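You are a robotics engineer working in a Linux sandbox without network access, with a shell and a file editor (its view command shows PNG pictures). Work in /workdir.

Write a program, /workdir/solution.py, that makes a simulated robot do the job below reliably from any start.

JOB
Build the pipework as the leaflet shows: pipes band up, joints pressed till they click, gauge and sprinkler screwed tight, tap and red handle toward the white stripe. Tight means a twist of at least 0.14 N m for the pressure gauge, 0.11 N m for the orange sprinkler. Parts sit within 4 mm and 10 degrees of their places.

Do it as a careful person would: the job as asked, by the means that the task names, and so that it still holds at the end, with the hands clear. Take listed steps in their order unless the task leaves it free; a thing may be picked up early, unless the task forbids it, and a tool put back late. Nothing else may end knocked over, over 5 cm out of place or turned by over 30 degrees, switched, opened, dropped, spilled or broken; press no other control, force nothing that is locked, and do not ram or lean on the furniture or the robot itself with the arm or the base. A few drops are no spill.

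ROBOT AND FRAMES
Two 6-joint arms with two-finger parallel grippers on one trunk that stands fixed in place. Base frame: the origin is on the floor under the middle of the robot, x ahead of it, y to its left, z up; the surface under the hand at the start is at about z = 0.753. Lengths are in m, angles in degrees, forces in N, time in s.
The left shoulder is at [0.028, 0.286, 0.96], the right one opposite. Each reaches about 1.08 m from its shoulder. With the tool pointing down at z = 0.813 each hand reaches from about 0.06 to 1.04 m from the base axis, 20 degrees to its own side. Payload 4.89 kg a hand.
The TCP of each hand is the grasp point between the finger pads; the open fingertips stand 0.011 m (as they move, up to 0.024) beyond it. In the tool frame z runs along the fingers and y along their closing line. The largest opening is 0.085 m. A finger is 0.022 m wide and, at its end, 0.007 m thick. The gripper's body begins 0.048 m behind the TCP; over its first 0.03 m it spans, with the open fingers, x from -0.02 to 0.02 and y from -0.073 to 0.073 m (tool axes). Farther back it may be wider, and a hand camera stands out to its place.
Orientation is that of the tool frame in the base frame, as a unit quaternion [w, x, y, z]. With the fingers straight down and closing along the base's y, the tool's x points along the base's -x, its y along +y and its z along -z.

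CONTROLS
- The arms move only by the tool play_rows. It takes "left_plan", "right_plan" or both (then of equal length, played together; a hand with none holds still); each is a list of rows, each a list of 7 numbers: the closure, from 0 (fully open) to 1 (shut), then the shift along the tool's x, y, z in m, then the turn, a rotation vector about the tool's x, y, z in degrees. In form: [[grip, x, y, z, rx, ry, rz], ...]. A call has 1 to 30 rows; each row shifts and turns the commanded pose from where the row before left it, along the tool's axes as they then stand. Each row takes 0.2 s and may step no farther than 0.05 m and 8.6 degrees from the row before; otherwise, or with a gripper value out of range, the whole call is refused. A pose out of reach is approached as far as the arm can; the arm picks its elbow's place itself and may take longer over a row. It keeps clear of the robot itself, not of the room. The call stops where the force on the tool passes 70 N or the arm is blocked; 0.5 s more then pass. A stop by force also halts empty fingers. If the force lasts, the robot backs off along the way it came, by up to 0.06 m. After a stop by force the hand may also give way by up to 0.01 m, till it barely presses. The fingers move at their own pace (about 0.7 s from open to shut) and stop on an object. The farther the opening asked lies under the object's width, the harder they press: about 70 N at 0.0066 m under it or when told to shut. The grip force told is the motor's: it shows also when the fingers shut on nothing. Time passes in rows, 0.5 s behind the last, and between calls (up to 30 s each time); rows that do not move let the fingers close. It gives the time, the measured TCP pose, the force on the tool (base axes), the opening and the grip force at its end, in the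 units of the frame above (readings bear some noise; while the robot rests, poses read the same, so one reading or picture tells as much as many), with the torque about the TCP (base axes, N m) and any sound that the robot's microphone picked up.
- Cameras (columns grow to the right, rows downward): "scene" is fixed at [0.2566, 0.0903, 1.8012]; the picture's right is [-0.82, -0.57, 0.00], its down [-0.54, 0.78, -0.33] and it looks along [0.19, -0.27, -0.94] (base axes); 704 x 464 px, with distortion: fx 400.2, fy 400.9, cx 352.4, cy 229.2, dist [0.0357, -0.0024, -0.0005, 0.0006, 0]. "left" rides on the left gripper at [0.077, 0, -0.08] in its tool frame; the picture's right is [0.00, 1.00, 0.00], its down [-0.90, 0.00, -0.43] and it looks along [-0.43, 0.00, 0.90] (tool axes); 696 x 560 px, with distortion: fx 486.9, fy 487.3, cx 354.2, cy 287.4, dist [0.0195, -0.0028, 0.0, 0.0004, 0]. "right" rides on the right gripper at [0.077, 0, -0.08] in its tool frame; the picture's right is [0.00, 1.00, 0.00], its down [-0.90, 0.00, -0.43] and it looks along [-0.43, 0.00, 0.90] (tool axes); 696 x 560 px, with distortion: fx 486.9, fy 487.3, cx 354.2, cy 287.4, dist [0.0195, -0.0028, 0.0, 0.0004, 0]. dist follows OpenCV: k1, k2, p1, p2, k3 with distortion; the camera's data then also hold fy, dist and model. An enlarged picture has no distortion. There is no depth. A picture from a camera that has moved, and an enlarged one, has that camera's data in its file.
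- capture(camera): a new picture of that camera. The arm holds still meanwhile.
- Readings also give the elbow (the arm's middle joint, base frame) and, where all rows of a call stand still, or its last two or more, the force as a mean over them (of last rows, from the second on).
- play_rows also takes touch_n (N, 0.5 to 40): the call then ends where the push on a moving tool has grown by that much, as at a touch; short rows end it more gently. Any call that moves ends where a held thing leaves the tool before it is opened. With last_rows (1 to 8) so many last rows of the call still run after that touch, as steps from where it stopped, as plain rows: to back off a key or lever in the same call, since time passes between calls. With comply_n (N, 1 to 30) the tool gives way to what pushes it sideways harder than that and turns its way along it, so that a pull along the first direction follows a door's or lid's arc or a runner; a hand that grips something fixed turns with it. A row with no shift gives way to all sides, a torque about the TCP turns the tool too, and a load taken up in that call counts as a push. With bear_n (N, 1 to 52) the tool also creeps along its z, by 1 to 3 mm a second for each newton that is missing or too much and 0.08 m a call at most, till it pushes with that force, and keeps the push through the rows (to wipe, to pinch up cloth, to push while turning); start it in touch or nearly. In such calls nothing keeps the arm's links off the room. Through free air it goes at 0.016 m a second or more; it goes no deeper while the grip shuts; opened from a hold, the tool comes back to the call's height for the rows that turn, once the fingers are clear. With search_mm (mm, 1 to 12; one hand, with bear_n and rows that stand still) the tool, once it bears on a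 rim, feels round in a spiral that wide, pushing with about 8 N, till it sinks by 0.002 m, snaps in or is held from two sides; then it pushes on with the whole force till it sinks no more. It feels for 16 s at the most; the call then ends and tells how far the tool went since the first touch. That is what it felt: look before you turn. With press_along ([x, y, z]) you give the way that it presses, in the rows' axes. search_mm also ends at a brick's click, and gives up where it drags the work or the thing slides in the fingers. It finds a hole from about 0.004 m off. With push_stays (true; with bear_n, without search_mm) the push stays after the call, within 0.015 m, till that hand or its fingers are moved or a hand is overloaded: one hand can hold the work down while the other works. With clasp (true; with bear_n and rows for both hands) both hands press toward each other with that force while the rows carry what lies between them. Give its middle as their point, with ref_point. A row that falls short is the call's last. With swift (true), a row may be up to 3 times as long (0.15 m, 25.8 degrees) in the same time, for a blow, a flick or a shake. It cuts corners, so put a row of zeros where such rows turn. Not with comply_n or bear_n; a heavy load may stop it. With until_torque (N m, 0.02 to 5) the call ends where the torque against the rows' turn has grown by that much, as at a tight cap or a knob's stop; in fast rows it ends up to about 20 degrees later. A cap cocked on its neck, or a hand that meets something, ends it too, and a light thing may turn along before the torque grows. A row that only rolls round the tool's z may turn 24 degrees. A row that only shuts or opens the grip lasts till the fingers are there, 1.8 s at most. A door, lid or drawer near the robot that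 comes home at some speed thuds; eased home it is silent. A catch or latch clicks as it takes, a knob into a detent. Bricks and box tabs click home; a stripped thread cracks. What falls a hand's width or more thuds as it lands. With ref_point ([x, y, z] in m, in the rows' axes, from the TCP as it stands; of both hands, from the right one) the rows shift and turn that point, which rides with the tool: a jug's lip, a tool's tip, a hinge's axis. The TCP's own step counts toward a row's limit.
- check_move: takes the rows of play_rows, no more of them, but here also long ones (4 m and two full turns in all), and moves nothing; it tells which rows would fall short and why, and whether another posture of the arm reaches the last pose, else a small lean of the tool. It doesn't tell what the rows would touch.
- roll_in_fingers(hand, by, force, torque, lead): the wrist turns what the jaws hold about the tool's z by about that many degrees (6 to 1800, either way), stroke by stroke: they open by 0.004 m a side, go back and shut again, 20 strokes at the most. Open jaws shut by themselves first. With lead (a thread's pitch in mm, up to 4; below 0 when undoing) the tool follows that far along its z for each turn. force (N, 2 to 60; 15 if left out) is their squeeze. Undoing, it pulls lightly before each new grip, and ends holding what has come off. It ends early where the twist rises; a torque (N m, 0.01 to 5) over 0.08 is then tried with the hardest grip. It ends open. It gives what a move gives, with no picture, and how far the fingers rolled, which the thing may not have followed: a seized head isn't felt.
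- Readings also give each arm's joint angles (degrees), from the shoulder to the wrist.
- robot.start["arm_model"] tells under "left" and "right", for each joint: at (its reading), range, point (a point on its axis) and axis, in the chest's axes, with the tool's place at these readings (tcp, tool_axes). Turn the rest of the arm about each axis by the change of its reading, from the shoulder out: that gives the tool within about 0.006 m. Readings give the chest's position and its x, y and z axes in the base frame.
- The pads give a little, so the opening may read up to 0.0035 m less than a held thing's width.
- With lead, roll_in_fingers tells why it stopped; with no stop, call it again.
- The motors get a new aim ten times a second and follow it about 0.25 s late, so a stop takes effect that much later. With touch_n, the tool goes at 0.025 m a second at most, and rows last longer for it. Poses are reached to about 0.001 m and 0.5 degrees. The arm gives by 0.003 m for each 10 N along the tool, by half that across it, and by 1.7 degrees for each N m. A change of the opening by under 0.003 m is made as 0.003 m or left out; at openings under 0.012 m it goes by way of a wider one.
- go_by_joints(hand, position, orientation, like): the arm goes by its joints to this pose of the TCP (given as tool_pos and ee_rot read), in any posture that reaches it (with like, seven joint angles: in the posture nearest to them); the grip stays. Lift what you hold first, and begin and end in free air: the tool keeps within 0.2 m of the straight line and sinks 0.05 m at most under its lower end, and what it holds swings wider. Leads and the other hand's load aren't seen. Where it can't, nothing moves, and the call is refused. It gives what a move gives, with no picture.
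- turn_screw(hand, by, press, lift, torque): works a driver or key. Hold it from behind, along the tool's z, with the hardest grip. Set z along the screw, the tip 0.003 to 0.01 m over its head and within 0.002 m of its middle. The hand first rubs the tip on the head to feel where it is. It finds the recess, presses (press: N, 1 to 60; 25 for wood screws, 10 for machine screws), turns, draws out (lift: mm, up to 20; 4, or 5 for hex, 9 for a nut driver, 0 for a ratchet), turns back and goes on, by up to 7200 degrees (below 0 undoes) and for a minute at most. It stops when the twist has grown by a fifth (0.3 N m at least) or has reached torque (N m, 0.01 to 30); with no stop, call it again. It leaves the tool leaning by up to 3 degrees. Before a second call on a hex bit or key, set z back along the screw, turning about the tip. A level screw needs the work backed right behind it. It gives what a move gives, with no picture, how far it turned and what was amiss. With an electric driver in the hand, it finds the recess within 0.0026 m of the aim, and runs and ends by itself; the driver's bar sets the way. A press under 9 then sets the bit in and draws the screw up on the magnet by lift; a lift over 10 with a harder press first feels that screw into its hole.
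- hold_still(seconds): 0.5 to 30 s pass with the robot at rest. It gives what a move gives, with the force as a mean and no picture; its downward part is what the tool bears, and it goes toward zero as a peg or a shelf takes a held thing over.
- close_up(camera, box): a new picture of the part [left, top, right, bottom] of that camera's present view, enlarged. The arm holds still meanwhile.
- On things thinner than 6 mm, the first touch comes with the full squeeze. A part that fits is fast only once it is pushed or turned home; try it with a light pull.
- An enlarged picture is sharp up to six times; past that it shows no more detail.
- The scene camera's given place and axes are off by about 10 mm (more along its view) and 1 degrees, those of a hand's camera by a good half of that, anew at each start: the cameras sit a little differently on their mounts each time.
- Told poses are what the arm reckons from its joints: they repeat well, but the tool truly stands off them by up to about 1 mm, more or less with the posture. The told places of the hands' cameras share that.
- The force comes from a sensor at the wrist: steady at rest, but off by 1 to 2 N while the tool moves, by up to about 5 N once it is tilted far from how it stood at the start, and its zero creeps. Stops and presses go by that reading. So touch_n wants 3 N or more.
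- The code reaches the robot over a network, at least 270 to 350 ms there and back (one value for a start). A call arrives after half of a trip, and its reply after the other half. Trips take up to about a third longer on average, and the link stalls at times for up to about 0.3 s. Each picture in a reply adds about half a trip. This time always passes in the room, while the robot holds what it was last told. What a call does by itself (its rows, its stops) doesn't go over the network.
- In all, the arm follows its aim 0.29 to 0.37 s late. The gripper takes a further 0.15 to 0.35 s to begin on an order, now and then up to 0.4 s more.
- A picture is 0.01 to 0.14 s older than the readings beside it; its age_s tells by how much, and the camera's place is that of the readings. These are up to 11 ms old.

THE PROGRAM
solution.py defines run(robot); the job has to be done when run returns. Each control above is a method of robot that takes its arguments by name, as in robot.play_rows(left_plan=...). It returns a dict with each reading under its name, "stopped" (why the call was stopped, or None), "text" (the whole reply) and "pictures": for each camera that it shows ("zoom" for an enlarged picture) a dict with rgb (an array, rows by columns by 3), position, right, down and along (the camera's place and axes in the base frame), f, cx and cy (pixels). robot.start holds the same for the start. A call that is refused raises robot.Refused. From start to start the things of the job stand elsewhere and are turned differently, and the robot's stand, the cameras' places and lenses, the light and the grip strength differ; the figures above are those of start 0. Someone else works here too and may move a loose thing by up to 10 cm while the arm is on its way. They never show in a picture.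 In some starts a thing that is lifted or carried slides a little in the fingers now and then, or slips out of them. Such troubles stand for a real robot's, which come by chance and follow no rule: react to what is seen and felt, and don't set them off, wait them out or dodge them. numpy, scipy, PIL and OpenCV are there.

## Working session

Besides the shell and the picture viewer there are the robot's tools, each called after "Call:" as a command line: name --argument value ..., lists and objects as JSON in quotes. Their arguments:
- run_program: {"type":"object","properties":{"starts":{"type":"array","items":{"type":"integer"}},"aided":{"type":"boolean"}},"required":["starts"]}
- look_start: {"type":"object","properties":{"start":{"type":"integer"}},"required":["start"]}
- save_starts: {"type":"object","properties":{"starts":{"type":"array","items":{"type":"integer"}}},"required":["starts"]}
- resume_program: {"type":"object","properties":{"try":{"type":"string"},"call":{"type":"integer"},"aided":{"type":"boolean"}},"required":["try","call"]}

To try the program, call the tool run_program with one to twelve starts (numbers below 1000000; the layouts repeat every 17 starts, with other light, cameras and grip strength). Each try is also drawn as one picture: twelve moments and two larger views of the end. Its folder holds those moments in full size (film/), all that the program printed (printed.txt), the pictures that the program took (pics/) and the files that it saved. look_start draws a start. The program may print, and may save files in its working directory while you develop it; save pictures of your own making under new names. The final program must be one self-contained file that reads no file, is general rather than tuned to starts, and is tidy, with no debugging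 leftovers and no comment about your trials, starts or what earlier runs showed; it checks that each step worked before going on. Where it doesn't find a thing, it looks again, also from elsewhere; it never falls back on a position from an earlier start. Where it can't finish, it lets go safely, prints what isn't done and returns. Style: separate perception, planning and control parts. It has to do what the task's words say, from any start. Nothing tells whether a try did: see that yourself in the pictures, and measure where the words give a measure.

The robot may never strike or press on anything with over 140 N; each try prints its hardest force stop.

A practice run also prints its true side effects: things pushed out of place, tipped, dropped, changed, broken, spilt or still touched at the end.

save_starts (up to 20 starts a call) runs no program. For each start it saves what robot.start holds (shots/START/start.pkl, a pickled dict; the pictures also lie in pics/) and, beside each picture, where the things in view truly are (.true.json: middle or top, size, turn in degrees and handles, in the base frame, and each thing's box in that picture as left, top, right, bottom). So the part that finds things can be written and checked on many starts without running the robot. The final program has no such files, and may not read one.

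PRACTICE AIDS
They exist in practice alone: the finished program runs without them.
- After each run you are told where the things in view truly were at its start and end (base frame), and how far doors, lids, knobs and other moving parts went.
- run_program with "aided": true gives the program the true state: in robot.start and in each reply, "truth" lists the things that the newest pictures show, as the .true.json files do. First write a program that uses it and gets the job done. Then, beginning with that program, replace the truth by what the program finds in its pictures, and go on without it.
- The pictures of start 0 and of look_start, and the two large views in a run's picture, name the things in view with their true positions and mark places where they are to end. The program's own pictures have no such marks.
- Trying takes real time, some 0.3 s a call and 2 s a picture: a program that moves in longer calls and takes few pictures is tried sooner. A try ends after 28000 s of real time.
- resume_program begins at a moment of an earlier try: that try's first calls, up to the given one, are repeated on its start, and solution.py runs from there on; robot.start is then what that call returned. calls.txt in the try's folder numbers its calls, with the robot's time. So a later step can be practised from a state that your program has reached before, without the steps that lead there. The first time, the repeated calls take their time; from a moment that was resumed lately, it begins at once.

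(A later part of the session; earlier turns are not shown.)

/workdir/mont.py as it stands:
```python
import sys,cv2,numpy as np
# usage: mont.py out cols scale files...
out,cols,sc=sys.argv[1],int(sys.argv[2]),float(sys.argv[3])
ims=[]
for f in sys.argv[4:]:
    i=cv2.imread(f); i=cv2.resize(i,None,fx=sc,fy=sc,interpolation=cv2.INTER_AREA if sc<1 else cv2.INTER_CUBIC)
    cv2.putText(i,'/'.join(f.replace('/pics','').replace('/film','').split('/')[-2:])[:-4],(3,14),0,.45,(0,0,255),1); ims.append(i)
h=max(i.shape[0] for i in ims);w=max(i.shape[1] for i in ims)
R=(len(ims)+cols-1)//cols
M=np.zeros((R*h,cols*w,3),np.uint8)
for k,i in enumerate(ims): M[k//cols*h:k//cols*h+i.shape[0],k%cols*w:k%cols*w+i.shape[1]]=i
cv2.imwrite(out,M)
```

Call:
run_program --starts '[100,101,102,103,104,106,107,108,109,110,111,112]' --aided true

```text
start 100: the program ran to its end; ended at 228 s after 157 calls; force stops 0; side effects: none; picture: runs/011_start100/film.png
truly, at the start (base frame, m): pipe header middle [0.607, 0.129, 0.786], turned 172.0 degrees; red-banded pipe middle [0.53, 0.357, 0.806], turned -57.0 degrees; white stop valve middle [0.728, -0.058, 0.799], turned -76.0 degrees; yellow-banded pipe middle [0.454, 0.474, 0.796], turned -57.0 degrees; elbow tap middle [0.732, -0.196, 0.819], turned -76.0 degrees; blue-banded pipe middle [0.614, 0.412, 0.801], turned -57.0 degrees; threaded socket middle [0.759, -0.111, 0.781], turned 103.0 degrees; pressure gauge middle [0.659, -0.075, 0.786], turned -76.0 degrees; green-banded pipe middle [0.538, 0.529, 0.821], turned -57.0 degrees; white reducer middle [0.716, -0.118, 0.779], turned -79.0 degrees; thin riser pipe middle [0.576, 0.47, 0.803], turned -57.0 degrees; orange sprinkler middle [0.501,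 -0.153, 0.769], turned -55.0 degrees; black-banded pipe middle [0.492, 0.416, 0.813], turned -57.0 degrees; pipe end cap middle [0.587, -0.093, 0.779], turned -76.0 degrees; fittings board middle [0.681, -0.141, 0.78], turned -76.0 degrees; pipe board middle [0.534, 0.443, 0.768], turned -57.0 degrees
truly, at the end (base frame, m): pipe header middle [0.607, 0.129, 0.786], turned 172.0 degrees; red-banded pipe middle [0.531, 0.358, 0.806], turned -56.0 degrees; white stop valve middle [0.728, -0.057, 0.799], turned -76.0 degrees; yellow-banded pipe middle [0.454, 0.474, 0.796], turned -57.0 degrees; elbow tap middle [0.732, -0.195, 0.819], turned -76.0 degrees; blue-banded pipe middle [0.614, 0.412, 0.801], turned -57.0 degrees; threaded socket middle [0.759, -0.111, 0.781], turned 103.0 degrees; pressure gauge middle [0.66, -0.075, 0.786], turned -76.0 degrees; green-banded pipe middle [0.538, 0.529, 0.821], turned -57.0 degrees; white reducer middle [0.716, -0.118, 0.78], turned -79.0 degrees; thin riser pipe middle [0.576, 0.47, 0.803], turned -57.0 degrees; orange sprinkler middle [0.501, -0.153, 0.769], turned -55.0 degrees; black-banded pipe middle [0.492, 0.416, 0.813], turned -57.0 degrees; pipe end cap middle [0.587, -0.093, 0.779], turned -76.0 degrees; pipe board middle [0.534, 0.443, 0.768], turned -57.0 degrees; fittings board middle [0.681, -0.141, 0.78], turned -76.0 degrees

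start 101: the simulator could not run this start; take another

start 102: the program ran to its end; ended at 222 s after 157 calls; force stops 0; side effects: none; picture: runs/011_start102/film.png
truly, at the start (base frame, m): pipe header middle [0.599, -0.173, 0.784], turned -141.0 degrees; red-banded pipe middle [0.549, 0.084, 0.804], turned -84.0 degrees; white stop valve middle [0.646, -0.379, 0.797], turned -91.0 degrees; yellow-banded pipe middle [0.535, 0.223, 0.794], turned -84.0 degrees; elbow tap middle [0.613, -0.513, 0.817], turned -92.0 degrees; blue-banded pipe middle [0.648, 0.094, 0.799], turned -84.0 degrees; threaded socket middle [0.446, -0.379, 0.773], turned 97.0 degrees; pressure gauge middle [0.576, -0.377, 0.784], turned -91.0 degrees; green-banded pipe middle [0.634, 0.233, 0.819], turned -84.0 degrees; white reducer middle [0.429, -0.422, 0.767], turned 90.0 degrees; thin riser pipe middle [0.641, 0.164, 0.801], turned -84.0 degrees; orange sprinkler middle [0.506, -0.54, 0.782], turned 158.0 degrees; black-banded pipe middle [0.542, 0.153, 0.811], turned -84.0 degrees; pipe end cap middle [0.501, -0.375, 0.777], turned -91.0 degrees; pipe board middle [0.592, 0.159, 0.766], turned -84.0 degrees; fittings board middle [0.579, -0.447, 0.778], turned -91.0 degrees
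truly, at the end (base frame, m): pipe header middle [0.599, -0.173, 0.784], turned -141.0 degrees; red-banded pipe middle [0.549, 0.084, 0.804], turned -83.0 degrees; white stop valve middle [0.648, -0.382, 0.797], turned -92.0 degrees; yellow-banded pipe middle [0.535, 0.223, 0.794], turned -84.0 degrees; elbow tap middle [0.612, -0.52, 0.817], turned -88.0 degrees; blue-banded pipe middle [0.649, 0.094, 0.799], turned -84.0 degrees; threaded socket middle [0.446, -0.38, 0.772], turned 96.0 degrees; pressure gauge middle [0.577, -0.379, 0.784], turned -92.0 degrees; green-banded pipe middle [0.633, 0.233, 0.819], turned -84.0 degrees; white reducer middle [0.429, -0.422, 0.767], turned 90.0 degrees; thin riser pipe middle [0.641, 0.164, 0.801], turned -84.0 degrees; orange sprinkler middle [0.505, -0.542, 0.782], turned 157.0 degrees; black-banded pipe middle [0.542, 0.153, 0.811], turned -84.0 degrees; pipe end cap middle [0.502, -0.376, 0.777], turned -92.0 degrees; pipe board middle [0.592, 0.159, 0.766], turned -84.0 degrees; fittings board middle [0.579, -0.45, 0.778], turned -92.0 degrees

start 103: the program ran to its end; ended at 236 s after 157 calls; force stops 0; side effects: none; picture: runs/011_start103/film.png
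truly, at the start (base frame, m): pipe header middle [0.665, 0.102, 0.778], turned -87.0 degrees; red-banded pipe middle [0.491, 0.332, 0.798], turned -91.0 degrees; white stop valve middle [0.792, -0.094, 0.791], turned -75.0 degrees; yellow-banded pipe middle [0.493, 0.472, 0.788], turned -91.0 degrees; elbow tap middle [0.798, -0.232, 0.811], turned -75.0 degrees; blue-banded pipe middle [0.591, 0.33, 0.793], turned -91.0 degrees; threaded socket middle [0.763, -0.185, 0.773], turned 180.0 degrees; pressure gauge middle [0.724, -0.112, 0.778], turned -75.0 degrees; green-banded pipe middle [0.593, 0.47, 0.813], turned -91.0 degrees; white reducer middle [0.716, -0.277, 0.771], turned 25.0 degrees; thin riser pipe middle [0.592, 0.4, 0.795], turned -91.0 degrees; orange sprinkler middle [0.598, -0.284, 0.761], turned -78.0 degrees; black-banded pipe middle [0.492, 0.402, 0.805], turned -91.0 degrees; pipe end cap middle [0.652, -0.131, 0.771], turned -75.0 degrees; pipe board middle [0.542, 0.401, 0.76], turned -91.0 degrees; fittings board middle [0.747, -0.179, 0.772], turned -75.0 degrees
truly, at the end (base frame, m): pipe header middle [0.665, 0.102, 0.778], turned -87.0 degrees; red-banded pipe middle [0.492, 0.332, 0.798], turned -91.0 degrees; white stop valve middle [0.792, -0.094, 0.791], turned -75.0 degrees; yellow-banded pipe middle [0.493, 0.472, 0.788], turned -91.0 degrees; elbow tap middle [0.788, -0.234, 0.813], turned -75.0 degrees; blue-banded pipe middle [0.592, 0.33, 0.793], turned -91.0 degrees; threaded socket middle [0.763, -0.184, 0.773], turned 180.0 degrees; pressure gauge middle [0.724, -0.111, 0.778], turned -76.0 degrees; green-banded pipe middle [0.593, 0.47, 0.813], turned -91.0 degrees; white reducer middle [0.716, -0.277, 0.772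], turned 25.0 degrees; thin riser pipe middle [0.593, 0.4, 0.795], turned -90.0 degrees; orange sprinkler middle [0.598, -0.284, 0.761], turned -78.0 degrees; black-banded pipe middle [0.493, 0.402, 0.805], turned -91.0 degrees; pipe end cap middle [0.652, -0.131, 0.771], turned -76.0 degrees; pipe board middle [0.543, 0.401, 0.76], turned -91.0 degrees

start 104: the program ran to its end; ended at 225 s after 157 calls; force stops 0; side effects: none; picture: runs/011_start104/film.png
truly, at the start (base frame, m): pipe header middle [0.482, 0.054, 0.787], turned 78.0 degrees; red-banded pipe middle [0.455, 0.28, 0.807], turned -65.0 degrees; white stop valve middle [0.611, -0.171, 0.8], turned -82.0 degrees; yellow-banded pipe middle [0.394, 0.407, 0.797], turned -65.0 degrees; elbow tap middle [0.6, -0.308, 0.821], turned -82.0 degrees; blue-banded pipe middle [0.545, 0.323, 0.802], turned -65.0 degrees; threaded socket middle [0.63, -0.239, 0.786], turned -82.0 degrees; pressure gauge middle [0.541, -0.18, 0.787], turned -82.0 degrees; green-banded pipe middle [0.485, 0.45, 0.822], turned -65.0 degrees; white reducer middle [0.496, -0.244, 0.78], turned 165.0 degrees; thin riser pipe middle [0.515, 0.386, 0.804], turned -65.0 degrees; orange sprinkler middle [0.501, -0.349, 0.785], turned 157.0 degrees; black-banded pipe middle [0.424, 0.343, 0.814], turned -65.0 degrees; pipe end cap middle [0.467, -0.19, 0.78], turned -82.0 degrees; fittings board middle [0.555, -0.249, 0.781], turned -82.0 degrees; pipe board middle [0.47, 0.365, 0.769], turned -65.0 degrees
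truly, at the end (base frame, m): pipe header middle [0.482, 0.054, 0.787], turned 78.0 degrees; red-banded pipe middle [0.456, 0.28, 0.807], turned -65.0 degrees; white stop valve middle [0.614, -0.176, 0.8], turned -83.0 degrees; yellow-banded pipe middle [0.395, 0.406, 0.797], turned -65.0 degrees; elbow tap middle [0.601, -0.318, 0.821], turned -79.0 degrees; blue-banded pipe middle [0.545, 0.322, 0.802], turned -65.0 degrees; threaded socket middle [0.632, -0.244, 0.786], turned -83.0 degrees; pressure gauge middle [0.544, -0.184, 0.787], turned -83.0 degrees; green-banded pipe middle [0.486, 0.449, 0.822], turned -65.0 degrees; white reducer middle [0.497, -0.246, 0.781], turned 163.0 degrees; thin riser pipe middle [0.516, 0.386, 0.804], turned -64.0 degrees; orange sprinkler middle [0.502, -0.352, 0.785], turned 156.0 degrees; black-banded pipe middle [0.425, 0.343, 0.814], turned -65.0 degrees; pipe end cap middle [0.471, -0.192, 0.78], turned -84.0 degrees; pipe board middle [0.47, 0.364, 0.769], turned -65.0 degrees; fittings board middle [0.558, -0.253, 0.781], turned -84.0 degrees

start 106: the program ran to its end; ended at 238 s after 157 calls; force stops 0; side effects: none; picture: runs/011_start106/film.png
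truly, at the start (base frame, m): pipe header middle [0.621, -0.085, 0.786], turned 50.0 degrees; red-banded pipe middle [0.57, 0.151, 0.805], turned -90.0 degrees; white stop valve middle [0.707, -0.322, 0.798], turned -95.0 degrees; yellow-banded pipe middle [0.57, 0.291, 0.795], turned -90.0 degrees; elbow tap middle [0.667, -0.454, 0.819], turned -95.0 degrees; blue-banded pipe middle [0.67, 0.151, 0.8], turned -90.0 degrees; threaded socket middle [0.54, -0.47, 0.781], turned -151.0 degrees; pressure gauge middle [0.637, -0.316, 0.786], turned -95.0 degrees; green-banded pipe middle [0.67, 0.291, 0.82], turned -90.0 degrees; white reducer middle [0.437, -0.417, 0.768], turned 71.0 degrees; thin riser pipe middle [0.67, 0.221, 0.803], turned -90.0 degrees; orange sprinkler middle [0.503, -0.33, 0.772], turned -108.0 degrees; black-banded pipe middle [0.57, 0.221, 0.813], turned -90.0 degrees; pipe end cap middle [0.563, -0.31, 0.778], turned -95.0 degrees; fittings board middle [0.637, -0.386, 0.779], turned -95.0 degrees; pipe board middle [0.62, 0.221, 0.768], turned -90.0 degrees
truly, at the end (base frame, m): pipe header middle [0.621, -0.085, 0.786], turned 50.0 degrees; red-banded pipe middle [0.569, 0.151, 0.805], turned -90.0 degrees; white stop valve middle [0.707, -0.321, 0.798], turned -94.0 degrees; yellow-banded pipe middle [0.57, 0.291, 0.795], turned -90.0 degrees; elbow tap middle [0.667, -0.452, 0.819], turned -96.0 degrees; blue-banded pipe middle [0.67, 0.151, 0.8], turned -90.0 degrees; threaded socket middle [0.54, -0.47, 0.781], turned -151.0 degrees; pressure gauge middle [0.637, -0.316, 0.786], turned -95.0 degrees; green-banded pipe middle [0.67, 0.291, 0.82], turned -89.0 degrees; white reducer middle [0.437, -0.417, 0.768], turned 71.0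 degrees; thin riser pipe middle [0.671, 0.221, 0.803], turned -90.0 degrees; orange sprinkler middle [0.503, -0.33, 0.772], turned -108.0 degrees; black-banded pipe middle [0.57, 0.221, 0.813], turned -90.0 degrees; pipe end cap middle [0.563, -0.311, 0.778], turned -94.0 degrees; pipe board middle [0.62, 0.221, 0.768], turned -90.0 degrees; fittings board middle [0.637, -0.386, 0.779], turned -95.0 degrees

start 107: the program ran to its end; ended at 231 s after 157 calls; force stops 0; side effects: none; picture: runs/011_start107/film.png
truly, at the start (base frame, m): pipe header middle [0.598, 0.061, 0.79], turned 95.0 degrees; red-banded pipe middle [0.618, 0.3, 0.809], turned -71.0 degrees; white stop valve middle [0.759, -0.157, 0.802], turned -89.0 degrees; yellow-banded pipe middle [0.573, 0.432, 0.799], turned -71.0 degrees; elbow tap middle [0.732, -0.293, 0.823], turned -89.0 degrees; blue-banded pipe middle [0.713, 0.332, 0.804], turned -71.0 degrees; threaded socket middle [0.779, -0.235, 0.784], turned 79.0 degrees; pressure gauge middle [0.689, -0.159, 0.789], turned -89.0 degrees; green-banded pipe middle [0.668, 0.464, 0.824], turned -71.0 degrees; white reducer middle [0.588, -0.225, 0.783], turned -176.0 degrees; thin riser pipe middle [0.691, 0.398, 0.807], turned -71.0 degrees; orange sprinkler middle [0.635, -0.269, 0.787], turned -76.0 degrees; black-banded pipe middle [0.596, 0.366, 0.817], turned -71.0 degrees; pipe end cap middle [0.614, -0.16, 0.782], turned -89.0 degrees; pipe board middle [0.643, 0.382, 0.772], turned -71.0 degrees; fittings board middle [0.695, -0.229, 0.783], turned -89.0 degrees
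truly, at the end (base frame, m): pipe header middle [0.598, 0.061, 0.79], turned 95.0 degrees; red-banded pipe middle [0.618, 0.3, 0.809], turned -71.0 degrees; white stop valve middle [0.759, -0.157, 0.802], turned -89.0 degrees; yellow-banded pipe middle [0.573, 0.432, 0.799], turned -71.0 degrees; elbow tap middle [0.732, -0.294, 0.823], turned -88.0 degrees; blue-banded pipe middle [0.713, 0.331, 0.804], turned -71.0 degrees; threaded socket middle [0.779, -0.235, 0.785], turned 79.0 degrees; pressure gauge middle [0.69, -0.159, 0.789], turned -89.0 degrees; green-banded pipe middle [0.669, 0.464, 0.824], turned -71.0 degrees; white reducer middle [0.588, -0.225, 0.783], turned -176.0 degrees; thin riser pipe middle [0.691, 0.398, 0.807], turned -71.0 degrees; orange sprinkler middle [0.635, -0.269, 0.787], turned -76.0 degrees; black-banded pipe middle [0.596, 0.366, 0.817], turned -71.0 degrees; pipe end cap middle [0.614, -0.16, 0.782], turned -89.0 degrees; pipe board middle [0.643, 0.382, 0.772], turned -71.0 degrees; fittings board middle [0.695, -0.229, 0.783], turned -89.0 degrees

start 108: the program ran to its end; ended at 230 s after 157 calls; force stops 0; side effects: none; picture: runs/011_start108/film.png
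truly, at the start (base frame, m): pipe header middle [0.699, -0.097, 0.786], turned -33.0 degrees; red-banded pipe middle [0.609, 0.164, 0.805], turned -83.0 degrees; white stop valve middle [0.767, -0.317, 0.798], turned -87.0 degrees; yellow-banded pipe middle [0.593, 0.303, 0.795], turned -83.0 degrees; elbow tap middle [0.744, -0.454, 0.819], turned -87.0 degrees; blue-banded pipe middle [0.708, 0.176, 0.8], turned -83.0 degrees; threaded socket middle [0.78, -0.387, 0.784], turned -87.0 degrees; pressure gauge middle [0.697, -0.321, 0.786], turned -87.0 degrees; green-banded pipe middle [0.693, 0.315, 0.82], turned -83.0 degrees; white reducer middle [0.645, -0.496, 0.779], turned 127.0 degrees; thin riser pipe middle [0.7, 0.245, 0.803], turned -83.0 degrees; orange sprinkler middle [0.569, -0.433, 0.772], turned -171.0 degrees; black-banded pipe middle [0.601, 0.234, 0.813], turned -83.0 degrees; pipe end cap middle [0.622, -0.324, 0.778], turned -87.0 degrees; fittings board middle [0.705, -0.39, 0.779], turned -87.0 degrees; pipe board middle [0.651, 0.24, 0.768], turned -83.0 degrees
truly, at the end (base frame, m): pipe header middle [0.699, -0.097, 0.786], turned -33.0 degrees; red-banded pipe middle [0.609, 0.164, 0.805], turned -83.0 degrees; white stop valve middle [0.767, -0.317, 0.798], turned -88.0 degrees; yellow-banded pipe middle [0.593, 0.303, 0.795], turned -83.0 degrees; elbow tap middle [0.74, -0.46, 0.821], turned -87.0 degrees; blue-banded pipe middle [0.707, 0.176, 0.8], turned -83.0 degrees; threaded socket middle [0.78, -0.387, 0.784], turned -87.0 degrees; pressure gauge middle [0.697, -0.32, 0.786], turned -94.0 degrees; green-banded pipe middle [0.692, 0.314, 0.82], turned -83.0 degrees; white reducer middle [0.645, -0.496, 0.779], turned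 127.0 degrees; thin riser pipe middle [0.699, 0.245, 0.803], turned -83.0 degrees; orange sprinkler middle [0.569, -0.433, 0.772], turned -171.0 degrees; black-banded pipe middle [0.601, 0.234, 0.813], turned -83.0 degrees; pipe end cap middle [0.623, -0.324, 0.778], turned -87.0 degrees; pipe board middle [0.65, 0.239, 0.768], turned -83.0 degrees; fittings board middle [0.705, -0.39, 0.779], turned -87.0 degrees

start 109: the program ran to its end; ended at 235 s after 157 calls; force stops 0; side effects: none; picture: runs/011_start109/film.png
truly, at the start (base frame, m): pipe header middle [0.667, -0.063, 0.778], turned 142.0 degrees; red-banded pipe middle [0.591, 0.186, 0.798], turned -75.0 degrees; white stop valve middle [0.782, -0.251, 0.791], turned -83.0 degrees; yellow-banded pipe middle [0.554, 0.321, 0.788], turned -75.0 degrees; elbow tap middle [0.769, -0.388, 0.812], turned -83.0 degrees; blue-banded pipe middle [0.688, 0.213, 0.793], turned -75.0 degrees; threaded socket middle [0.8, -0.319, 0.777], turned -83.0 degrees; pressure gauge middle [0.712, -0.259, 0.778], turned -83.0 degrees; green-banded pipe middle [0.651, 0.348, 0.813], turned -75.0 degrees; white reducer middle [0.594, -0.405, 0.76], turned 3.0 degrees; thin riser pipe middle [0.669, 0.28, 0.795], turned -75.0 degrees; orange sprinkler middle [0.583, -0.306, 0.769], turned 17.0 degrees; black-banded pipe middle [0.573, 0.254, 0.805], turned -75.0 degrees; pipe end cap middle [0.638, -0.268, 0.771], turned -83.0 degrees; pipe board middle [0.621, 0.267, 0.76], turned -75.0 degrees; fittings board middle [0.726, -0.328, 0.772], turned -83.0 degrees
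truly, at the end (base frame, m): pipe header middle [0.667, -0.063, 0.778], turned 142.0 degrees; red-banded pipe middle [0.591, 0.186, 0.798], turned -74.0 degrees; white stop valve middle [0.782, -0.25, 0.791], turned -83.0 degrees; yellow-banded pipe middle [0.554, 0.321, 0.788], turned -75.0 degrees; elbow tap middle [0.768, -0.389, 0.812], turned -82.0 degrees; blue-banded pipe middle [0.688, 0.214, 0.793], turned -75.0 degrees; threaded socket middle [0.8, -0.319, 0.777], turned -83.0 degrees; pressure gauge middle [0.712, -0.259, 0.778], turned -83.0 degrees; green-banded pipe middle [0.651, 0.348, 0.813], turned -74.0 degrees; white reducer middle [0.594, -0.405, 0.76], turned 3.0 degrees; thin riser pipe middle [0.669, 0.28, 0.795], turned -75.0 degrees; orange sprinkler middle [0.583, -0.306, 0.769], turned 16.0 degrees; black-banded pipe middle [0.573, 0.254, 0.805], turned -75.0 degrees; pipe end cap middle [0.638, -0.267, 0.771], turned -83.0 degrees; pipe board middle [0.621, 0.267, 0.76], turned -75.0 degrees; pipework leaflet middle [1.013, 0.06, 0.879], turned -83.0 degrees

start 110: the program ran to its end; ended at 240 s after 157 calls; force stops 0; side effects: none; picture: runs/011_start110/film.png
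truly, at the start (base frame, m): pipe header middle [0.678, -0.198, 0.774], turned -46.0 degrees; red-banded pipe middle [0.62, 0.065, 0.793], turned -119.0 degrees; white stop valve middle [0.722, -0.429, 0.786], turned -104.0 degrees; yellow-banded pipe middle [0.687, 0.188, 0.783], turned -119.0 degrees; elbow tap middle [0.66, -0.552, 0.807], turned -104.0 degrees; blue-banded pipe middle [0.708, 0.018, 0.788], turned -119.0 degrees; threaded socket middle [0.721, -0.487, 0.769], turned 97.0 degrees; pressure gauge middle [0.653, -0.411, 0.774], turned -104.0 degrees; green-banded pipe middle [0.775, 0.141, 0.808], turned -119.0 degrees; white reducer middle [0.658, -0.489, 0.767], turned -123.0 degrees; thin riser pipe middle [0.741, 0.079, 0.791], turned -119.0 degrees; orange sprinkler middle [0.557, -0.496, 0.771], turned -125.0 degrees; black-banded pipe middle [0.653, 0.127, 0.801], turned -119.0 degrees; pipe end cap middle [0.581, -0.393, 0.766], turned -104.0 degrees; pipe board middle [0.697, 0.103, 0.756], turned -119.0 degrees; fittings board middle [0.641, -0.481, 0.767], turned -104.0 degrees
truly, at the end (base frame, m): pipe header middle [0.678, -0.198, 0.774], turned -46.0 degrees; red-banded pipe middle [0.62, 0.065, 0.793], turned -119.0 degrees; white stop valve middle [0.722, -0.424, 0.786], turned -104.0 degrees; yellow-banded pipe middle [0.687, 0.188, 0.783], turned -119.0 degrees; elbow tap middle [0.661, -0.549, 0.807], turned -103.0 degrees; blue-banded pipe middle [0.708, 0.018, 0.788], turned -119.0 degrees; threaded socket middle [0.722, -0.485, 0.769], turned 97.0 degrees; pressure gauge middle [0.653, -0.408, 0.774], turned -103.0 degrees; green-banded pipe middle [0.775, 0.141, 0.808], turned -118.0 degrees; white reducer middle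 [0.658, -0.487, 0.767], turned -122.0 degrees; thin riser pipe middle [0.741, 0.079, 0.791], turned -118.0 degrees; orange sprinkler middle [0.558, -0.495, 0.771], turned -124.0 degrees; black-banded pipe middle [0.653, 0.127, 0.801], turned -119.0 degrees; pipe end cap middle [0.58, -0.391, 0.766], turned -98.0 degrees; pipe board middle [0.697, 0.103, 0.756], turned -119.0 degrees; pipework leaflet middle [1.025, -0.147, 0.875], turned -102.0 degrees

start 111: the program ran to its end; ended at 223 s after 157 calls; force stops 0; side effects: none; picture: runs/011_start111/film.png
truly, at the start (base frame, m): pipe header middle [0.571, 0.139, 0.778], turned -61.0 degrees; red-banded pipe middle [0.452, 0.392, 0.798], turned -75.0 degrees; white stop valve middle [0.701, -0.063, 0.791], turned -78.0 degrees; yellow-banded pipe middle [0.416, 0.527, 0.788], turned -75.0 degrees; elbow tap middle [0.702, -0.201, 0.811], turned -78.0 degrees; blue-banded pipe middle [0.549, 0.417, 0.793], turned -75.0 degrees; threaded socket middle [0.708, -0.128, 0.773], turned -29.0 degrees; pressure gauge middle [0.633, -0.078, 0.778], turned -78.0 degrees; green-banded pipe middle [0.513, 0.553, 0.813], turned -75.0 degrees; white reducer middle [0.597, -0.16, 0.771], turned 45.0 degrees; thin riser pipe middle [0.531, 0.485, 0.795], turned -75.0 degrees; orange sprinkler middle [0.555, -0.246, 0.776], turned 101.0 degrees; black-banded pipe middle [0.434, 0.459, 0.805], turned -75.0 degrees; pipe end cap middle [0.559, -0.094, 0.771], turned -78.0 degrees; pipe board middle [0.483, 0.472, 0.76], turned -75.0 degrees; fittings board middle [0.653, -0.145, 0.771], turned -78.0 degrees
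truly, at the end (base frame, m): pipe header middle [0.571, 0.139, 0.778], turned -61.0 degrees; red-banded pipe middle [0.452, 0.392, 0.798], turned -75.0 degrees; white stop valve middle [0.701, -0.063, 0.791], turned -78.0 degrees; yellow-banded pipe middle [0.416, 0.527, 0.788], turned -75.0 degrees; elbow tap middle [0.701, -0.201, 0.811], turned -78.0 degrees; blue-banded pipe middle [0.549, 0.417, 0.793], turned -74.0 degrees; threaded socket middle [0.708, -0.129, 0.773], turned -29.0 degrees; pressure gauge middle [0.633, -0.078, 0.778], turned -78.0 degrees; green-banded pipe middle [0.513, 0.552, 0.813], turned -75.0 degrees; white reducer middle [0.597, -0.16, 0.772], turned 45.0 degrees; thin riser pipe middle [0.531, 0.485, 0.795], turned -74.0 degrees; orange sprinkler middle [0.555, -0.246, 0.776], turned 101.0 degrees; black-banded pipe middle [0.434, 0.459, 0.805], turned -75.0 degrees; pipe end cap middle [0.56, -0.093, 0.771], turned -78.0 degrees; pipe board middle [0.482, 0.472, 0.76], turned -75.0 degrees; fittings board middle [0.653, -0.145, 0.771], turned -78.0 degrees

start 112: the program ran to its end; ended at 227 s after 151 calls; force stops 0; side effects: none; picture: runs/011_start112/film.png
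truly, at the start (base frame, m): pipe header middle [0.583, 0.145, 0.776], turned 176.0 degrees; red-banded pipe middle [0.432, 0.321, 0.795], turned -78.0 degrees; white stop valve middle [0.664, -0.066, 0.788], turned -78.0 degrees; yellow-banded pipe middle [0.403, 0.458, 0.785], turned -78.0 degrees; elbow tap middle [0.663, -0.204, 0.809], turned -78.0 degrees; blue-banded pipe middle [0.53, 0.342, 0.79], turned -78.0 degrees; threaded socket middle [0.676, -0.12, 0.77], turned -173.0 degrees; pressure gauge middle [0.596, -0.08, 0.775], turned -78.0 degrees; green-banded pipe middle [0.501, 0.479, 0.81], turned -78.0 degrees; white reducer middle [0.649, -0.3, 0.758], turned 135.0 degrees; thin riser pipe middle [0.516, 0.41, 0.793], turned -78.0 degrees; orange sprinkler middle [0.453, -0.216, 0.759], turned 97.0 degrees; black-banded pipe middle [0.418, 0.39, 0.803], turned -78.0 degrees; pipe end cap middle [0.522, -0.095, 0.768], turned -78.0 degrees; fittings board middle [0.615, -0.148, 0.769], turned -78.0 degrees; pipe board middle [0.467, 0.4, 0.758], turned -78.0 degrees
truly, at the end (base frame, m): pipe header middle [0.583, 0.145, 0.776], turned 176.0 degrees; red-banded pipe middle [0.432, 0.321, 0.795], turned -78.0 degrees; white stop valve middle [0.665, -0.066, 0.788], turned -78.0 degrees; yellow-banded pipe middle [0.403, 0.458, 0.785], turned -78.0 degrees; elbow tap middle [0.623, -0.213, 0.805], turned -81.0 degrees; blue-banded pipe middle [0.531, 0.342, 0.79], turned -78.0 degrees; threaded socket middle [0.676, -0.12, 0.771], turned -173.0 degrees; pressure gauge middle [0.596, -0.079, 0.775], turned -78.0 degrees; green-banded pipe middle [0.502, 0.479, 0.81], turned -79.0 degrees; white reducer middle [0.649, -0.3, 0.758], turned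 135.0 degrees; thin riser pipe middle [0.516, 0.409, 0.793], turned -78.0 degrees; orange sprinkler middle [0.453, -0.216, 0.759], turned 97.0 degrees; black-banded pipe middle [0.418, 0.389, 0.803], turned -78.0 degrees; pipe end cap middle [0.523, -0.095, 0.768], turned -79.0 degrees; pipe board middle [0.467, 0.4, 0.758], turned -78.0 degrees; fittings board middle [0.615, -0.147, 0.769], turned -78.0 degrees
```

```bash
cd /workdir; grep -E "EVENT|STOP" runs/*_start1??/log.txt | cut -c1-220 | head -50
```

```text
runs/011_start100/log.txt:STOP stopped in row 9 (right hand): the arm was blocked; the commanded pose is now the measured one
runs/011_start100/log.txt:STOP stopped in row 11 (right hand): the arm was blocked; the commanded pose is now the measured one
runs/011_start102/log.txt:EVENT moved after elbow tap white stop valve [ 0.001 -0.003  0.   ] 0.0 0 0
runs/011_start102/log.txt:EVENT moved after elbow tap fittings board [ 0.    -0.003  0.   ] 0.0 0 0
runs/011_start104/log.txt:EVENT moved after elbow tap white stop valve [ 0.004 -0.005  0.   ] -1.0 0 0
runs/011_start104/log.txt:EVENT moved after elbow tap threaded socket [ 0.002 -0.005  0.   ] -1.0 0 0
runs/011_start104/log.txt:EVENT moved after elbow tap pressure gauge [ 0.004 -0.003  0.   ] -1.0 0 0
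runs/011_start104/log.txt:EVENT moved after elbow tap orange sprinkler [ 0.001 -0.003  0.   ] -1.0 0 0
runs/011_start104/log.txt:EVENT moved after elbow tap pipe end cap [ 0.003 -0.002  0.   ] -1.0 0 0
runs/011_start104/log.txt:EVENT moved after elbow tap fittings board [ 0.003 -0.004  0.   ] -2.0 0 0
runs/011_start107/log.txt:STOP stopped in row 8 (right hand): the arm was blocked (forearm on something outside); the commanded pose is now the measured one
runs/011_start107/log.txt:STOP stopped in row 10 (right hand): the arm was blocked; the commanded pose is now the measured one
runs/011_start110/log.txt:EVENT moved near pipe end cap pipe end cap [-0.003 -0.053  0.   ] 5.0 0 0
runs/011_start110/log.txt:EVENT moved after elbow tap white stop valve [0.    0.004 0.   ] 1.0 0 0
runs/011_start110/log.txt:EVENT moved after elbow tap pressure gauge [0.    0.003 0.   ] 1.0 0 0
runs/011_start110/log.txt:EVENT moved after elbow tap fittings board [0.001 0.003 0.   ] 1.0 0 0
runs/011_start111/log.txt:STOP stopped in row 10 (right hand): the arm was blocked (forearm on something outside); the commanded pose is now the measured one
runs/011_start111/log.txt:STOP stopped in row 9 (right hand): the arm was blocked (forearm on something outside); the commanded pose is now the measured one
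runs/011_start112/log.txt:STOP stopped in row 10 (right hand): the arm was blocked (forearm on something outside); the commanded pose is now the measured one
runs/011_start112/log.txt:STOP stopped in row 5 (right hand): the held thing left the tool; the commanded pose is now the measured one
runs/011_start112/log.txt:STOP stopped in row 8 (right hand): the arm was blocked; the commanded pose is now the measured one
```

```bash
cd /workdir; python3 - <<'E'
import glob,re
import numpy as np
for f in sorted(glob.glob('runs/011*/log.txt')):
    L=open(f).read().split('\n');print(f, [i for i,l in enumerate(L) if 'STOP' in l],len(L))
    D={}
    for l in L:
        m=re.match(r'held (\w+) (.*) t ([\d.]+) \[(.*)\] (\d+) ([\d.]+) ?(.*)',l)
        if m: D.setdefault(m[2],[]).append((*[int(float(x)) for x in m[4].split()],int(m[5]),float(m[6]),m[7]))
    for n,v in D.items():
        a=np.array([x[:4] for x in v])
        if np.ptp(a,axis=0).max()>1 or a[:,3].max()>2 or ('pipe' in n and abs(a[:,0]).max()>2): print('   ',n,v)
E
python3 mont.py v/a.jpg 3 0.85 $(ls runs/011_start111/pics/*scene.png | tail -1) $(ls runs/011_start112/pics/*scene.png | tail -1) $(ls runs/011_start100/pics/*scene.png | tail -1)
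```

```text
runs/011_start100/log.txt [0, 29] 35
    red-banded pipe [(0, 0, 38, 1, 0.0213, ''), (0, 1, 38, 1, 0.0213, ''), (0, -1, 39, 0, 0.0213, '')]
runs/011_start102/log.txt [] 35
    pipe end cap [(0, -1, 15, 1, 0.0288, ''), (1, -1, 15, 1, 0.0288, ''), (-1, 0, 15, 1, 0.0288, '')]
runs/011_start103/log.txt [] 33
    white stop valve [(9, 0, 38, 0, 0.0281, ''), (10, -1, 38, 0, 0.0281, ''), (10, 1, 39, 0, 0.0281, '')]
    elbow tap [(48, 0, 6, 1, 0.0287, ''), (49, -1, 7, 3, 0.0287, ''), (49, 0, 9, 5, 0.0287, '')]
runs/011_start104/log.txt [] 39
runs/011_start106/log.txt [] 33
    green-banded pipe [(0, 0, 52, 0, 0.0213, ''), (-1, 2, 51, 1, 0.0213, ''), (0, 1, 52, 0, 0.0213, '')]
runs/011_start107/log.txt [0, 29] 35
    white stop valve [(9, 0, 38, 0, 0.0279, ''), (9, 1, 39, 0, 0.0279, ''), (9, -1, 39, 0, 0.0279, '')]
runs/011_start108/log.txt [] 33
    blue-banded pipe [(-1, 0, 31, 0, 0.0212, ''), (0, 0, 32, 0, 0.0212, ''), (-2, 0, 32, 0, 0.0212, '')]
    pipe end cap [(0, 0, 15, 1, 0.0288, ''), (1, -1, 12, 0, 0.0284, ''), (0, 0, 12, 0, 0.0284, '')]
    elbow tap [(49, 0, 4, 1, 0.0288, ''), (49, 1, 5, 1, 0.0288, ''), (49, 1, 6, 1, 0.0288, '')]
runs/011_start109/log.txt [] 33
    green-banded pipe [(0, 0, 53, 0, 0.0212, ''), (0, -1, 53, 0, 0.0212, ''), (0, 1, 53, 1, 0.0212, '')]
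runs/011_start110/log.txt [] 37
    pressure gauge [(-2, 0, 22, 0, 0.0448, ''), (-1, 0, 24, 0, 0.0448, ''), (-1, 0, 23, 0, 0.0448, '')]
runs/011_start111/log.txt [0, 29] 35
    pressure gauge [(0, 0, 24, 0, 0.0448, ''), (-1, -1, 23, 0, 0.0448, ''), (0, 0, 25, 0, 0.0448, '')]
runs/011_start112/log.txt [0, 25, 28] 34
    white stop valve [(8, 0, 39, 3, 0.0279, ''), (9, 0, 39, 3, 0.0279, ''), (8, 0, 39, 3, 0.0279, '')]
    pipe end cap [(-1, 0, 14, 0, 0.0289, ''), (-1, 0, 16, 0, 0.0289, ''), (0, 0, 16, 1, 0.0289, '')]
    elbow tap [(90, 0, 163, 13, 0.0, '')]
```

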